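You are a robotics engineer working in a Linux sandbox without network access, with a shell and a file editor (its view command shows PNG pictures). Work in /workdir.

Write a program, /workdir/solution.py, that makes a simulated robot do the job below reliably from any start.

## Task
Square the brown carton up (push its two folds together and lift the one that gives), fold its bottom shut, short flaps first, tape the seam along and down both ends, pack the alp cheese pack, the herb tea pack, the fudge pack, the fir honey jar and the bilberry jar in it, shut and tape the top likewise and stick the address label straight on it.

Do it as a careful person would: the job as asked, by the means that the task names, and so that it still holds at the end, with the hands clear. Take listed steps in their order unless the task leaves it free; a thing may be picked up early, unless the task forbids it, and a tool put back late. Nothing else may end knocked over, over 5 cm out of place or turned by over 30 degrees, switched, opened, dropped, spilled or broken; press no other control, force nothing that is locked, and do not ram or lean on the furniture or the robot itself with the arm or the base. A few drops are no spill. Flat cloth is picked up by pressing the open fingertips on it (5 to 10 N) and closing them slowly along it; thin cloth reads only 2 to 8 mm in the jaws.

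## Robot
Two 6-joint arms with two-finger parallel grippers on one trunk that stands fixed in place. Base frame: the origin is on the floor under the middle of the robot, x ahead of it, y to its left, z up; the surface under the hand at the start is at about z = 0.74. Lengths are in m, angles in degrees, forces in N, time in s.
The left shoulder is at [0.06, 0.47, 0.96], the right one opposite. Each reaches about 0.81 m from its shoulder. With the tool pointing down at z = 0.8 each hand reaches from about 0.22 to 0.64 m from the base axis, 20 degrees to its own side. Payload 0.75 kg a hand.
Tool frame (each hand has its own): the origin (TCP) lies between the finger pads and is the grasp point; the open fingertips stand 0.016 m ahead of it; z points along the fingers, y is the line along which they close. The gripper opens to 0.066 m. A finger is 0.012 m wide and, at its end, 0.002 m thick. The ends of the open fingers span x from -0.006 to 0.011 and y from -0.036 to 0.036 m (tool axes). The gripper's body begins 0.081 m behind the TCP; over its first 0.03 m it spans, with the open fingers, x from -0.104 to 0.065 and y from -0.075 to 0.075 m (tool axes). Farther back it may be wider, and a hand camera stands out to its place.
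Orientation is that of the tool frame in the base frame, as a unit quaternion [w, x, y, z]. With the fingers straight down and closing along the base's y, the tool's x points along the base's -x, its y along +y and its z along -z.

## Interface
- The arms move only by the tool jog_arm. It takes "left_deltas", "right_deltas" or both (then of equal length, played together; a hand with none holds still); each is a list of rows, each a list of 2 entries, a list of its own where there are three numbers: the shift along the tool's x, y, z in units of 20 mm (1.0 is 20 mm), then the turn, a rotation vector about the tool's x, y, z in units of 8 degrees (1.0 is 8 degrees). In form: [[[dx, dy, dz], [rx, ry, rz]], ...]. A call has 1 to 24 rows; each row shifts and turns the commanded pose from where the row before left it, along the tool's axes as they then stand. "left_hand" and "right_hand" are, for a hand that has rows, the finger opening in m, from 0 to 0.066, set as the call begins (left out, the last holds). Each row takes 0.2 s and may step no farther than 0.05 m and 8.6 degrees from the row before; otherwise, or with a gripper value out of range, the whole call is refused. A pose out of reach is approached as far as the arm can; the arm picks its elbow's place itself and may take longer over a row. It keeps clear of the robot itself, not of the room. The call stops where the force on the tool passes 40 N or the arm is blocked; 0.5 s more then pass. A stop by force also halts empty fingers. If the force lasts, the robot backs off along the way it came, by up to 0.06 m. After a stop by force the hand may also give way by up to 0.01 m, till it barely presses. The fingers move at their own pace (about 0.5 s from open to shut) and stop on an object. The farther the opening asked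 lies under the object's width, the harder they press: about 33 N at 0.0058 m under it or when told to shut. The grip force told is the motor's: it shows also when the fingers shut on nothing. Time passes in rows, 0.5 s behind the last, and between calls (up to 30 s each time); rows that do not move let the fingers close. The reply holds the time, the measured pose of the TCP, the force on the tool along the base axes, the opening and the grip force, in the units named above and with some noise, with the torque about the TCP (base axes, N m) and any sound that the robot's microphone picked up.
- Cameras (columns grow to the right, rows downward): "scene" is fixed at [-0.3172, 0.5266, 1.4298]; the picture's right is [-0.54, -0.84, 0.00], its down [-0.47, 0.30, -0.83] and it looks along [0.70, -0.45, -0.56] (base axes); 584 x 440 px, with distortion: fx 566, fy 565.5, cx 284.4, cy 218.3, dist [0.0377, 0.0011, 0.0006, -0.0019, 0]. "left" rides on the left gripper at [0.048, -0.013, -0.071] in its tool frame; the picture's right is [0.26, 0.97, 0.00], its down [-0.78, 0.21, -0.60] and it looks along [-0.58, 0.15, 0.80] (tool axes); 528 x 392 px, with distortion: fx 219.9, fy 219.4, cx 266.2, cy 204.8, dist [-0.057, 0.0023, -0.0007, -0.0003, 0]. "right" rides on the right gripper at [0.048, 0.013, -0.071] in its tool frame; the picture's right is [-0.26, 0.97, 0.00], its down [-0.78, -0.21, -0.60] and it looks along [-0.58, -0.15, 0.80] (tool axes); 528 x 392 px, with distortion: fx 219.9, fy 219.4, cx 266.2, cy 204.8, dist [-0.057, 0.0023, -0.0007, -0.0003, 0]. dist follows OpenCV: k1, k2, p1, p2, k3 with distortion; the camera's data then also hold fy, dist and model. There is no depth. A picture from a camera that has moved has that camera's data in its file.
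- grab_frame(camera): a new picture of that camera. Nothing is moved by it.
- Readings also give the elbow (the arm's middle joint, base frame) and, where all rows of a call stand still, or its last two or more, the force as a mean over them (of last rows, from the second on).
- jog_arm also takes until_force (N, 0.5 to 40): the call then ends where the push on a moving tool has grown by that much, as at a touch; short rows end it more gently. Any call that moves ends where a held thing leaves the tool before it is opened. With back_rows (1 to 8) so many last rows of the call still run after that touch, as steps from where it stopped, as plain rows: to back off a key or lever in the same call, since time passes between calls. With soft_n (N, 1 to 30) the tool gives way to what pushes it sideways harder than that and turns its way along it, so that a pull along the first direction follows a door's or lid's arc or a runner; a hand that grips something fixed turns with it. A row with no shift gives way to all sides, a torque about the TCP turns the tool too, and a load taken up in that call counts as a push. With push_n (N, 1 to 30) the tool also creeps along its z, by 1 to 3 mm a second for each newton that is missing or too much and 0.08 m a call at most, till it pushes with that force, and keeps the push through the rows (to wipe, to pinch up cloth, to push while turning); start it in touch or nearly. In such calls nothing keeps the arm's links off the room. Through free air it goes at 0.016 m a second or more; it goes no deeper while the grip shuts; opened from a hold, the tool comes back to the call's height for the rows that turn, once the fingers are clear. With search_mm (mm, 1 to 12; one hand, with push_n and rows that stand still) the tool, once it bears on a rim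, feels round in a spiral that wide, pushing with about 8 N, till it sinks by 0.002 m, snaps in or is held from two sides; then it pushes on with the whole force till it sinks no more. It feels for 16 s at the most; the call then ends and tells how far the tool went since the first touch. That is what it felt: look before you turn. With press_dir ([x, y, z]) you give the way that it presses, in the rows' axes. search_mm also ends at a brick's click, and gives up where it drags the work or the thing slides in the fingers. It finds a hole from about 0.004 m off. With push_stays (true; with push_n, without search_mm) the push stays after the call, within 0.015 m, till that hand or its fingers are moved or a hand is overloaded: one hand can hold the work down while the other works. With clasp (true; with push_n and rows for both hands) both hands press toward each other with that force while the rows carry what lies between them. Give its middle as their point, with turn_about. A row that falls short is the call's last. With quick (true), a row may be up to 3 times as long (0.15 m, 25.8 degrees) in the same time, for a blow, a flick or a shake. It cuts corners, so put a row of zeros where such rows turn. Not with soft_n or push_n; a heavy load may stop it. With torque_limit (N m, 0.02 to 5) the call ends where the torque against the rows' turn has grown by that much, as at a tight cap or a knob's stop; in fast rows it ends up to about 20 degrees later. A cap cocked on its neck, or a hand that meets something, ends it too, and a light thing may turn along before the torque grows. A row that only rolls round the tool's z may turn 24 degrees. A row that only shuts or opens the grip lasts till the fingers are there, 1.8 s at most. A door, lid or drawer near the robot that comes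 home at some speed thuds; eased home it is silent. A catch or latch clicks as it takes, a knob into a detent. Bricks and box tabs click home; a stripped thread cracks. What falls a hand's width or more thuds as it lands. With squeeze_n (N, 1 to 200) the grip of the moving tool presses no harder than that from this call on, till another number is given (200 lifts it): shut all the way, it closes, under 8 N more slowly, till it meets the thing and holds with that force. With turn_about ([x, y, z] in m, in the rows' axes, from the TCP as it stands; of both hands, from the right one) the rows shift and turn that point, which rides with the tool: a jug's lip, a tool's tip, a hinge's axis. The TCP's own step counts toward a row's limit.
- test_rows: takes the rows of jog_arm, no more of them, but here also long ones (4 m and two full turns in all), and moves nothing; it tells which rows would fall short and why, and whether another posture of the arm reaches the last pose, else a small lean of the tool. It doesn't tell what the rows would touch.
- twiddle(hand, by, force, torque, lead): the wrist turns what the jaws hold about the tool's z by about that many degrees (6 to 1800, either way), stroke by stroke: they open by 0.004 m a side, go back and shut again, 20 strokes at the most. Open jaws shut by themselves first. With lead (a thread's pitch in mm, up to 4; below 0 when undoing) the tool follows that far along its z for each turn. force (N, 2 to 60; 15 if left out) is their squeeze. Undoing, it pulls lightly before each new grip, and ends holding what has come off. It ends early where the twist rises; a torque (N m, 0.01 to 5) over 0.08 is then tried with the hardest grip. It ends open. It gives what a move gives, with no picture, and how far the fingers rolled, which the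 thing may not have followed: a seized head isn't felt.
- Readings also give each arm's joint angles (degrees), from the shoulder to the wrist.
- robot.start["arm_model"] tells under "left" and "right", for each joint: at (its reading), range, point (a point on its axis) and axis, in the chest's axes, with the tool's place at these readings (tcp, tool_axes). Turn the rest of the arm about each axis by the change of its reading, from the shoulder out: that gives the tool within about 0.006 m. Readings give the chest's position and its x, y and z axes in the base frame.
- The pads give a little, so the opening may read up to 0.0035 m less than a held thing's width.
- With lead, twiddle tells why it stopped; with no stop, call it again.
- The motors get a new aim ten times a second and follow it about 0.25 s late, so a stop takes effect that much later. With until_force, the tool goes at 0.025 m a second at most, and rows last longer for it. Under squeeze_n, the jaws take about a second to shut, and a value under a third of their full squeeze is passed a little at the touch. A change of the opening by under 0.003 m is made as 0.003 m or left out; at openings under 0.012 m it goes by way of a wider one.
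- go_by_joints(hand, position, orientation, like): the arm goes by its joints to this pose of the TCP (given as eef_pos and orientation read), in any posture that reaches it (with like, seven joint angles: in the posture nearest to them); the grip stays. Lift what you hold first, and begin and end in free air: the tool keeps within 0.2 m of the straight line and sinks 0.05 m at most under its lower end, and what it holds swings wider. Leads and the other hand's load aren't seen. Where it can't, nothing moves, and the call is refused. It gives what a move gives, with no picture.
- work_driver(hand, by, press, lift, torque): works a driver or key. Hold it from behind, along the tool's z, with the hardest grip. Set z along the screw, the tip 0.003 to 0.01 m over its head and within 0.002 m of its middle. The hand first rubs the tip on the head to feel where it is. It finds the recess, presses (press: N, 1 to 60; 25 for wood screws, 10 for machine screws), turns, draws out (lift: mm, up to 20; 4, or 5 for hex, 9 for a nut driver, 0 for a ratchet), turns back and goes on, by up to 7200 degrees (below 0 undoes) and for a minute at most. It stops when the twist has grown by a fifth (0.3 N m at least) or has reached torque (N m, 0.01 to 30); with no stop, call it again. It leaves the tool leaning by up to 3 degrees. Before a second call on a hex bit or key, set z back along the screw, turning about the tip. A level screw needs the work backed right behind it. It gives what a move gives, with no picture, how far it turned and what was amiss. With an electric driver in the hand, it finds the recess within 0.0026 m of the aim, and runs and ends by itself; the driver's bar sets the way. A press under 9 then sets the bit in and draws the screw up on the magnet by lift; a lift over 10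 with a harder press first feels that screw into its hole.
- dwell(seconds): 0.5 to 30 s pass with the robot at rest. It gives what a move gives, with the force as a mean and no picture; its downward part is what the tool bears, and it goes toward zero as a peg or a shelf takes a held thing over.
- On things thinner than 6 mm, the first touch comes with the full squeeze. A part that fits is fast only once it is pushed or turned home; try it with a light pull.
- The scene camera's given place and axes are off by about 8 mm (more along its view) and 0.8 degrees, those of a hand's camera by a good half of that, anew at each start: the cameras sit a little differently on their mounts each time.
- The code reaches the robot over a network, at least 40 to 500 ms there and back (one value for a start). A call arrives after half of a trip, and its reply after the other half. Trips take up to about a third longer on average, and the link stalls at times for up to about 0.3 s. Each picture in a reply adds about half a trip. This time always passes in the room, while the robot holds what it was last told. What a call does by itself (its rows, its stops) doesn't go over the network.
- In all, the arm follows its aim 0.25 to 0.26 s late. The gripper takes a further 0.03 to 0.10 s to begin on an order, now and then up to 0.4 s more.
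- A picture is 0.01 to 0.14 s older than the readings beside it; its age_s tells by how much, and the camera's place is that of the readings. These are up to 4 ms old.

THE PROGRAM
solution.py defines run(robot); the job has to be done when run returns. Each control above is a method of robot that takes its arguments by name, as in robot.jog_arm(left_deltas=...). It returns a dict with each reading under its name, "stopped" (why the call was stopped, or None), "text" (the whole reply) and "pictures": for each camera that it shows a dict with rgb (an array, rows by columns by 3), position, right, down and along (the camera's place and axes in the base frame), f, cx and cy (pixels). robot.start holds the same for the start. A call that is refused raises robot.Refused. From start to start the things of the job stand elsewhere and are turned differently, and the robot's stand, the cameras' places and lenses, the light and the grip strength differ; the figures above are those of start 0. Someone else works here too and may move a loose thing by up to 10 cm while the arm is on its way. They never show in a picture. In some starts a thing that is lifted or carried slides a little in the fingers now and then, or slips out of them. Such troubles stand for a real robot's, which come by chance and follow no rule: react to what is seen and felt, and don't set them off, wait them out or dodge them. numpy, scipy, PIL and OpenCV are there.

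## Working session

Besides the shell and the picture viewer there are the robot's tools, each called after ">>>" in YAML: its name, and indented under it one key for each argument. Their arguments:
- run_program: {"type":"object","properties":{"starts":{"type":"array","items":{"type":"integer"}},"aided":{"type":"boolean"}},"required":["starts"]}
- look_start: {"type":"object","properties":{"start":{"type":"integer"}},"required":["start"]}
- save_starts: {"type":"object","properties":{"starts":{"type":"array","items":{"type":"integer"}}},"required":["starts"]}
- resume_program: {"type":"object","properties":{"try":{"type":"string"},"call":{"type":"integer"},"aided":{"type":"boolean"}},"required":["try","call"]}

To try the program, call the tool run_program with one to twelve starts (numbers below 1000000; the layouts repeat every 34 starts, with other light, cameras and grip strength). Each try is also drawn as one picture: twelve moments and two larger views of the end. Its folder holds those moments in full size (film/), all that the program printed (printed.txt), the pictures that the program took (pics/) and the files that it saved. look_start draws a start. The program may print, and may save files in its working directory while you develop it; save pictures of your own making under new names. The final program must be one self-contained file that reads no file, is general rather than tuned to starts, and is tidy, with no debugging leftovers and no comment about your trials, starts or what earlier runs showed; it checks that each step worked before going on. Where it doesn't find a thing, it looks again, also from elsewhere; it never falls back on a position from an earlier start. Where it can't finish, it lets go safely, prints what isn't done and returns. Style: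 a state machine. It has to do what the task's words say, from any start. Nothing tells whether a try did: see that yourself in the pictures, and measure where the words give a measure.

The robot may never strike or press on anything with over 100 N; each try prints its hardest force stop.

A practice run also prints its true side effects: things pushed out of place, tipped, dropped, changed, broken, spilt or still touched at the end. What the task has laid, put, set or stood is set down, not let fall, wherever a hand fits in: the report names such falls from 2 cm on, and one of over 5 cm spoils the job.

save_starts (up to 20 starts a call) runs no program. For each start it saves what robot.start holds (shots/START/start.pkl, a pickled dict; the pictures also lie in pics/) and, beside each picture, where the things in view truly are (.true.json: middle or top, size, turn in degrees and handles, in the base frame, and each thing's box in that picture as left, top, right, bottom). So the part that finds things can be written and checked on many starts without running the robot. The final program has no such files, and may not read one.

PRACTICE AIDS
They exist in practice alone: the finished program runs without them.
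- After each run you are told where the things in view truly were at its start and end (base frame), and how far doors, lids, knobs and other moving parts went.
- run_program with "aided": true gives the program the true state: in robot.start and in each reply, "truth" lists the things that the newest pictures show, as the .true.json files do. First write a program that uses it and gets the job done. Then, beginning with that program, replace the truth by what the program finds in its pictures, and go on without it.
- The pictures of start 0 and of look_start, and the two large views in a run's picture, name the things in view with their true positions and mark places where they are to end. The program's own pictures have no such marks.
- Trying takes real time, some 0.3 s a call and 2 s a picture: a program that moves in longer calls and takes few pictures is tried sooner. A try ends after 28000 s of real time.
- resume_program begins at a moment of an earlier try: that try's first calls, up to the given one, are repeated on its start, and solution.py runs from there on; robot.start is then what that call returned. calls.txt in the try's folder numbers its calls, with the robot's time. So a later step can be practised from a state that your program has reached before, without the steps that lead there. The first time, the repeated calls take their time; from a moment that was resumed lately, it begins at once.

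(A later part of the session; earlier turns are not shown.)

```bash
cd /workdir; ls; ls src tools exp; wc -l src/* exp/* tools/*; cat src/xlib.py
```

```text
exp
pics
runs
shots
solution.py
src
start0
tmp
tools
exp:
e1.py
e10.py
e11.py
e11b.py
e12.py
e13.py
e14.py
e15.py
e16.py
e17.py
e18.py
e19.py
e2.py
e20.py
e21.py
e22.py
e23.py
e3.py
e4.py
e5.py
e6.py
e7.py
e8.py
e9.py
e9b.py
e9c.py
e9d.py
tapelib.py

src:
xlib.py

tools:
dry.py
last.sh
layouts.py
mk.sh
montage.py
v.py
  241 src/xlib.py
   10 exp/e1.py
   30 exp/e10.py
   17 exp/e11.py
   13 exp/e11b.py
   16 exp/e12.py
   22 exp/e13.py
   27 exp/e14.py
   13 exp/e15.py
   18 exp/e16.py
   10 exp/e17.py
   16 exp/e18.py
    6 exp/e19.py
   16 exp/e2.py
   15 exp/e20.py
   27 exp/e21.py
    6 exp/e22.py
    7 exp/e23.py
   19 exp/e3.py
   11 exp/e4.py
   17 exp/e5.py
   20 exp/e6.py
   25 exp/e7.py
   35 exp/e8.py
   20 exp/e9.py
   16 exp/e9b.py
   20 exp/e9c.py
   25 exp/e9d.py
    8 exp/tapelib.py
   38 tools/dry.py
    4 tools/last.sh
   11 tools/layouts.py
    2 tools/mk.sh
   15 tools/montage.py
   35 tools/v.py
  831 total
import numpy as np, time, pickle, cv2, json
from scipy.spatial.transform import Rotation as Rot
np.set_printoptions(precision=4, suppress=True, linewidth=200)
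A=lambda *v: np.array(v,float)
def unit(v): v=np.asarray(v,float); return v/np.linalg.norm(v)
def rot(axis,deg): return Rot.from_rotvec(unit(axis)*np.radians(deg)).as_matrix()
X,Y,Z=np.eye(3)
def frame(z,y):
    z=unit(z); y=np.asarray(y,float); y=unit(y-z*(y@z)); return np.column_stack([np.cross(y,z),y,z])
def frame_x(z,x):
    z=unit(z); x=np.asarray(x,float); x=unit(x-z*(x@z)); return np.column_stack([x,np.cross(z,x),z])
def quatR(q): return Rot.from_quat([q[1],q[2],q[3],q[0]]).as_matrix()
def Rquat(R): q=Rot.from_matrix(R).as_quat(); return [float(q[3]),float(q[0]),float(q[1]),float(q[2])]
DOWN=frame(-Z,Y)
FRIC=A(0.1,0.95,0.48,0.15,0.15,0.1)
KJ=A(160,170,150,70,45,6)
class Bot:
    def __init__(s,robot,dq=None):
        BOT.append(s); s.robot=robot; s.r=robot.start; s.n=0; s.log=[]; s.truth={}; s.T0=time.time()
        s.dq=dq or {'left':np.zeros(6),'right':np.zeros(6)}
        s.qc={}; s.qt={}; s.dir={}; s.f={h:np.zeros(3) for h in SIDE}; s.at={h:A(0,0,0.016) for h in SIDE}
        s.take(robot.start)
        if 'left_eef_pos' in s.r:
            for h in('left','right'): s.sync(h)
    def resume(s,run,n):
        L=[e for e in pickle.load(open(f'/workdir/runs/{run}/log.pkl','rb')) if e['n']<=n]
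        for e in L:
            if 'qc' in e:
                s.qc,s.qt,s.dir=dict(e['qc']),dict(e['qt']),dict(e['dir']); last=e; s.f=dict(e.get('f',s.f))
            for t in (e.get('truth') or e['read'].get('truth') or []): s.truth[t['name']]=t
        s.n=n; s.log=[last]
        if 'left_eef_pos' not in s.r: s.r=last['read']
        if last['read']['stopped']:
            for h in('left','right'): s.sync(h)
        return s
    def take(s,r):
        if 'left_eef_pos' in r: s.r=r
        for t in r.get('truth',[]): s.truth[t['name']]=t
        return r
    def qm(s,h): return ik(h,A(*s.r[h+'_eef_pos']),quatR(s.r[h+'_orientation']),q6(s.r,h))[0]
    def pose(s,h): return fk(h,s.qm(h)+s.dq[h])
    def aim(s,h): return fk(h,s.qt[h])
    def sync(s,h): s.qc[h]=s.qm(h); s.qt[h]=s.qc[h]+s.dq[h]; s.dir[h]=np.zeros(6); s.f[h]=np.zeros(3)
    def force(s,h): return A(*s.r.get(h+'_mean force',s.r[h+'_contact_force']))
    def show(s,tag='',hands=('left','right')):
        o=f"[{s.n}] {tag}"
        for h in hands:
            p,R=s.pose(h); pc,Rc=s.aim(h)
            o+=f" |{h[0]} p={p.round(3)} e={((p-pc)*1000).round(0)} {np.degrees(Rot.from_matrix(R@Rc.T).as_rotvec()).round(0)} F={s.force(h).round(0)} g={s.r[h+'_finger_gap']}"
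        if s.r['stopped']: o+=' STOP'
        for k in s.r:
            if 'sound' in k or 'hear' in k: o+=f' {k}:{s.r[k]}'
        print(' '.join(o.split()).replace('[ ','[').replace('. ',' ').replace('.]',']'))
    def parts(s):
        cur={t['name']:t for t in s.last_truth()}
        print('   ',' '.join(f"{n[13:].replace(' flap','').replace(' bottom','B').replace(' top','T').replace(' wall','W')}={t['now']:.0f}" for n,t in sorted(cur.items()) if 'now' in t), *[cur['brown carton'][k] for k in('centre','yaw','tilt')] if 'brown carton' in cur else '')
    def last_truth(s): return s.r.get('truth',[])
    def pic(s,*cams):
        out=[]
        for c in cams:
            r=s.take(s.robot.grab_frame(camera=c)); s.n+=1
            out.append(r['pictures'][c])
            if 'truth' in r: s.r['truth']=r['truth']
            s.log.append(dict(n=s.n,cam=c,pic=r['pictures'][c],truth=r.get('truth'),read={k:v for k,v in s.r.items() if k not in('pictures','truth')}))
        return out[0] if len(out)==1 else out
    def save(s): pickle.dump(s.log,open('log.pkl','wb')); print(' '*6000)
    def path(s,way,step=0.03,turn=6.5,hold=0,free=False,F=None,rows=1,**kw):
        """way: {hand:[(p,R),...]} equal lengths"""
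        hs=list(way); seq={h:[] for h in hs}; cur={h:s.aim(h) for h in hs}
        for k in range(len(way[hs[0]])):
            n=rows
            for h in hs:
                p,R=way[h][k]; p0,R0=cur[h]
                n=max(n,int(np.ceil(np.linalg.norm(p-p0)/step-1e-6)),int(np.ceil(np.degrees(Rot.from_matrix(R@R0.T).magnitude())/turn-1e-6)))
            for h in hs:
                p,R=way[h][k]; p0,R0=cur[h]; w=Rot.from_matrix(R@R0.T).as_rotvec()
                seq[h]+=[(p0+(p-p0)*i/n,Rot.from_rotvec(w*i/n).as_matrix()@R0) for i in range(1,n+1)]
                cur[h]=(p,R)
        Q={}
        for h in hs:
            q=s.qt[h]; Q[h]=[]
            for i,(p,R) in enumerate(seq[h]+[cur[h]]*hold):
                q,m=ik(h,p,R,q); Q[h].append(q)
                if m<0: raise RuntimeError(f'unreachable {h} row {i}/{len(seq[h])} {p} q={q} m={m}')
        return s.play(Q,free,F=F,ramp=len(Q[hs[0]])-hold,**kw)
    def play(s,Q,free=False,F=None,ramp=1,**kw):
        hs=list(Q); N=len(Q[hs[0]]); f0=dict(s.f); f1={**s.f,**{h:A(*v) for h,v in (F or {}).items()}}
        for a in range(0,N,24):
            args=dict(kw)
            for h in hs:
                rows=[]; p0,R0=fk(h,s.qc[h])
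                for i,q in enumerate(Q[h][a:a+24],a+1):
                    s.f[h]=f0[h]+(f1[h]-f0[h])*min(1,i/ramp); give=np.degrees(jac(h,q).T@np.r_[s.f[h],np.cross(fk(h,q)[1]@s.at[h],s.f[h])]/KJ)
                    s.dir[h]=np.clip(s.dir[h]+np.clip((q-s.qt[h])/0.15,-1,1),-1,1); s.qt[h]=q
                    s.qc[h]=q-s.dq[h]+FRIC*s.dir[h]+give; p,R=fk(h,s.qc[h])
                    rows.append([(R0.T@(p-p0)/0.02).tolist(),(np.degrees(Rot.from_matrix(R0.T@R).as_rotvec())/8).tolist()]); p0,R0=p,R
                args[h+'_deltas']=rows
            s.take(s.robot.jog_arm(**args)); s.n+=1
            s.log.append(dict(n=s.n,qc=dict(s.qc),qt=dict(s.qt),dir=dict(s.dir),f=dict(s.f),read={k:v for k,v in s.r.items() if k not in('pictures',)}))
            short=[f'{k}: {v}' for k,v in s.r.items() if 'out of reach' in k]
            if short: raise RuntimeError(short[0][50:])
            if s.r['stopped']:
                print('stopped:',s.r['stopped'][:90],[s.r[h+'_finger_force'] for h in SIDE])
                if not getattr(s,'lax',0): raise RuntimeError('stop')
                for h in hs: s.sync(h)
                return False
        if free:
            for h in hs:
                e=s.qm(h)+s.dq[h]-s.qt[h]
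                if np.abs(e).max()>4: print('MISMATCH',h,s.qt[h].round(),q6(s.r,h),s.r['text'][:300]); s.qc[h]=ik(h,*fk(h,s.qc[h]),q6(s.r,h))[0]; s.qt[h]=s.qc[h]+s.dq[h]
                else: s.qc[h]=s.qc[h]+0.7*e
        return True
    def jgo(s,goal,hold=1,**kw):
        """joint-space move; goal {hand:q}"""
        n=1
        while True:
            Q={h:[s.qt[h]+(goal[h]-s.qt[h])*i/n for i in range(n+1)] for h in goal}; ok=True
            for h in goal:
                F=[fk(h,q) for q in Q[h]]
                for (p0,R0),(p1,R1) in zip(F,F[1:]): ok&=np.linalg.norm(p1-p0)<0.032 and np.degrees(Rot.from_matrix(R0.T@R1).magnitude())<6.8
                ok&=np.abs(goal[h]-s.qt[h]).max()/n<12
            if ok: break
            n+=1
        return s.play({h:Q[h][1:]+[goal[h]]*hold for h in goal},True,**kw)
    def go(s,h,p,R=None,gap=None,**kw):
        if gap is not None: kw[h+'_hand']=gap
        return s.path({h:[(A(*p),s.aim(h)[1] if R is None else R)]},**kw)
    def by(s,h,d,**kw): return s.go(h,s.aim(h)[0]+A(*d),**kw)
    def grip(s,h,gap,**kw): return s.go(h,s.aim(h)[0],gap=gap,hold=3,**kw)
    def tipat(s,h): p,R=s.pose(h); return p+0.016*R[:,2]
    def stay(s,**kw): return s.both(s.aim('left'),s.aim('right'),**kw)
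    def now(s,n): return s.truth['brown carton '+n]['now']
    def both(s,l,r,**kw): return s.path({'left':[l],'right':[r]},**kw)
def tip(p,R): return A(*p)-0.016*R[:,2],R
DQ1={'left':A(-1.4,-0.4,0.5,3.6,-0.1,-1.7),'right':A(-0.9,0.7,-0.6,2.3,0.4,0.4)}
CAM={'left':(A(0.048,-0.013,-0.071),A(0.26,0.97,0),A(-0.78,0.21,-0.60),A(-0.58,0.15,0.80)),
     'right':(A(0.048,0.013,-0.071),A(-0.26,0.97,0),A(-0.78,-0.21,-0.60),A(-0.58,-0.15,0.80))}
def look_pose(h,eye,target,up):
    """tool pose so that the camera at eye looks at target, with the picture's up along `up`"""
    a=unit(A(*target)-A(*eye)); d=-A(*up); d=unit(d-a*(d@a)); r=np.cross(d,a)
    c,cr,cd,ca=CAM[h]; M=Rot.from_matrix(np.column_stack([unit(cr),unit(cd),unit(ca)])).as_matrix()
    R=np.column_stack([r,d,a])@M.T
    return A(*eye)-R@c,R
SIDE={'left':-1.0,'right':1.0}
L1,L2,L3,BEND=0.30594,0.3,0.2,11.31
LIM=np.array([[-175,175],[-104,70],[2,178],[-175,175],[-105,126],[-175,175]],float)
def shoulder(h): return A(0.06,-0.47*SIDE[h],0.96)
def Rz(d): c,s=np.cos(np.radians(d)),np.sin(np.radians(d)); return np.array([[c,-s,0],[s,c,0],[0,0,1]])
def Ry(d): c,s=np.cos(np.radians(d)),np.sin(np.radians(d)); return np.array([[c,0,s],[0,1,0],[-s,0,c]])
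def Rx(d): c,s=np.cos(np.radians(d)),np.sin(np.radians(d)); return np.array([[1,0,0],[0,c,-s],[0,s,c]])
def fk(h,q,full=False):
    s=SIDE[h]; R1=Rz(s*q[0]); e=shoulder(h)+R1@Ry(q[1]+BEND)[:,2]*L1; R3=R1@Ry(q[1]+q[2]); w=e+R3[:,2]*L2
    R=R3@Rz(s*q[3])@Ry(q[4])@Rz(s*q[5])
    return (w+R[:,2]*L3,R,e,w) if full else (w+R[:,2]*L3,R)
def wrap(a): return (a+180)%360-180
def ik(h,p,R,near=None,flip=None):
    s=SIDE[h]; d=p-L3*R[:,2]-shoulder(h); D=np.linalg.norm(d)
    c=np.clip((D*D-L1*L1-L2*L2)/(2*L1*L2),-1,1); el=np.degrees(np.arccos(c))
    az=np.degrees(np.arctan2(d[1],d[0])); lean=np.degrees(np.arctan2(np.hypot(d[0],d[1]),d[2]))
    a=np.degrees(np.arctan2(L2*np.sin(np.radians(el)),L1+L2*c))
    q2=lean-a-BEND; q3=el+BEND
    M=(Rz(az)@Ry(q2+q3)).T@R
    b=np.degrees(np.arccos(np.clip(M[2,2],-1,1))); a4=np.degrees(np.arctan2(M[1,2],M[0,2])); a6=np.degrees(np.arctan2(M[2,1],-M[2,0]))
    S=[A(s*az,q2,q3,s*a4,b,s*a6),A(s*az,q2,q3,s*wrap(a4+180),-b,s*wrap(a6+180))]
    if near is not None:
        S=[near+wrap(q-near) for q in S]; q=min(S,key=lambda q:np.abs(q-near).sum())
    else: q=S[flip or 0]
    m=min((q-LIM[:,0]).min(),(LIM[:,1]-q).min(),(0.603-D)*1000)
    return q,m
def q6(r,h): q=r[h+'_joint angles']; return A(q[0],q[1],*q[3:])
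def q7(q): return [float(v) for v in (q[0],q[1],0,*q[2:])]
def jac(h,q):
    s=SIDE[h]; p,R,e,w=fk(h,q,True); R1=Rz(s*q[0]); R3=R1@Ry(q[1]+q[2])
    ax=[s*Z,R1[:,1],R1[:,1],s*R3[:,2],(R3@Rz(s*q[3]))[:,1],s*R[:,2]]; pt=[shoulder(h),shoulder(h),e,w,w,w]
    return np.array([np.r_[np.cross(a,p-o),a] for a,o in zip(ax,pt)]).T
def gun_true(b,h='right'):
    t=[t for t in b.last_truth() if t['name']=='red tape gun']
    if not t: return None
    t=t[0]; c=A(*t['centre']); v=c-A(*t['handles'][0]); y=b.pose(h)[1][:,1]*b.gsign
    R=Rot.align_vectors([unit(v),y],[unit((0.094,0.0163,0)),Y],weights=[10,1])[0].as_matrix()
    return c-R@A(-0.141,0.051,0),R
def gun_rel(b,h='right'):
    g=gun_true(b,h)
    if g is None: return None
    p,R=b.pose(h); return R.T@(g[0]-p),R.T@g[1]
def gun_show(b,h='right'):
    g=gun_true(b,h)
    if g: r=gun_rel(b,h); print('    roller',g[0].round(3),'nose',g[1][:,0].round(2),'axis',g[1][:,2].round(2),'in tool',r[0].round(3),'beta',np.degrees(np.arctan2(r[1][2,0],-r[1][0,0]*b.gsign)).round(0))
def tool_for(rel,p,Rg): R=Rg@rel[1].T; return A(*p)-R@rel[0],R
def lean(T,az,roll=0):
    """tool leaning by T toward azimuth az (where the wrist is), closing axis in the leaning plane"""
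    return Rz(az+90)@Rx(T)@Rz(roll)@DOWN
def box_true(b):
    """centre and axes (w: bottom to top, u: to the left wall, v: front to back wall)"""
    T={t['name'][13:]:t for t in b.last_truth() if t['name'].startswith('brown carton')}
    P={'':(0,0,-.08675),'back wall':(0,0,.08675),'left wall':(0,.12175,0),'right wall':(0,-.12175,0)}
    V={'back bottom flap':(-.056,0,.08675),'front bottom flap':(-.056,0,-.08675),'back top flap':(.056,0,.08675),'front top flap':(.056,0,-.08675),
       'left bottom flap':(-.052,.12175,0),'right bottom flap':(-.052,-.12175,0),'left top flap':(.052,.12175,0),'right top flap':(.052,-.12175,0),'back wall':(0,-.12,.085),'left wall':(0,.12,.085)}
    a=[(P[k],T[k]['centre']) for k in P if k in T]+[(V[k],T[k]['pivot']) for k in V if k in T]
    m=np.array([x[0] for x in a]); w=np.array([x[1] for x in a])
    R=Rot.align_vectors(w-w.mean(0),m-m.mean(0))[0].as_matrix()
    return w.mean(0)-R@m.mean(0),R
def box_show(b):
    c,R=box_true(b); print('    box',c.round(3),'w',R[:,0].round(2),'u',R[:,1].round(2),' '.join(f"{t['name'][13:].replace(' flap','').replace(' bottom','B').replace(' top','T').replace(' wall','W')}={t['now']:.0f}" for t in sorted(b.last_truth(),key=lambda t:t['name']) if 'now' in t and abs(t['now'])>0.9))
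def flap_tip(c,B,end,side,th,r,off=0.0,gap=0.002):
    """fingertip place on a flap. end: -1 bottom, +1 top; side: outward unit vector in box axes"""
    side=A(*side); long_=abs(side[2])>0.5; up=end*X
    H=up*(0.056 if long_ else 0.052)+side*(0.08675 if long_ else 0.12175); t=np.radians(th)
    d=-np.sin(t)*side+np.cos(t)*up; n=np.cos(t)*side+np.sin(t)*up
    return c+B@(H+r*d+(gap+0.007*abs(np.cos(t)))*n+off*(Y if long_ else Z))
def gun_pose(t,g):
    """gun axes for travel along t, tilted by g toward t"""
    up=np.cos(np.radians(g))*Z+np.sin(np.radians(g))*t; y=-(np.cos(np.radians(g))*t-np.sin(np.radians(g))*Z)
    return np.column_stack([-up,y,np.cross(-up,y)])

def vhand(h,c,B,pitch,up,back=0.0,al=35.6,w=0.066,wc=0.02):
    """hand with a box corner in its open jaws; up: +1 camera toward the box's top"""
    s=-SIDE[h]; ca,sa=np.cos(np.radians(al)),np.sin(np.radians(al)); d=s*A(0,ca,sa); e=s*A(0,sa,-ca)
    p=A(wc,0,0)+s*A(0,0.1235,0.0885)-d*(ca*sa*w-back)+e*w*(ca*ca-sa*sa)/2
    R=frame_x(-d,up*X); R=rot(np.cross(d,X),pitch)@R
    return tip(c+B@p,B@R)
def solve(h,poses,flip):
    q=ik(h,*poses[0],flip=flip)[0]; Q=[]; M=[]
    for p,R in poses:
        q,m=ik(h,p,R,q); Q.append(q); M.append(min(m,abs(q[4])-5))
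    return np.array(Q),min(M)
def turn_path(c0,B0,sgn,mid,az_mid,c1,az1,pitch=35):
    d0=B0@unit((0,0.1235,0.0885)); az0=np.degrees(np.arctan2(d0[1],d0[0])); out=[]
    for k in np.linspace(0,1,6): out.append((c0+(mid-c0)*A(k*k,k*k,k),Rz((az_mid-az0)*k*k)@B0,-pitch*(1-0.5*k)))
    Bm=out[-1][1]; d=Rz(az_mid)@X
    for t in np.arange(6,181,6): out.append((mid,rot(d,sgn*t)@Bm,-0.5*pitch*np.cos(np.radians(t))))
    Be=out[-1][1]
    for k in np.linspace(0,1,7)[1:]: j=1-(1-k)**2; out.append((mid+(c1-mid)*A(j,j,k),Rz((az1-az_mid)*j)@Be,pitch*(0.5+0.5*k)))
    return out

BOT=[]
def run(robot):
    try: main(robot)
    except Exception as e:
        import traceback; print('EXC',repr(e)[:200],[f.lineno for f in traceback.extract_tb(e.__traceback__)])
    BOT[0].save()
```

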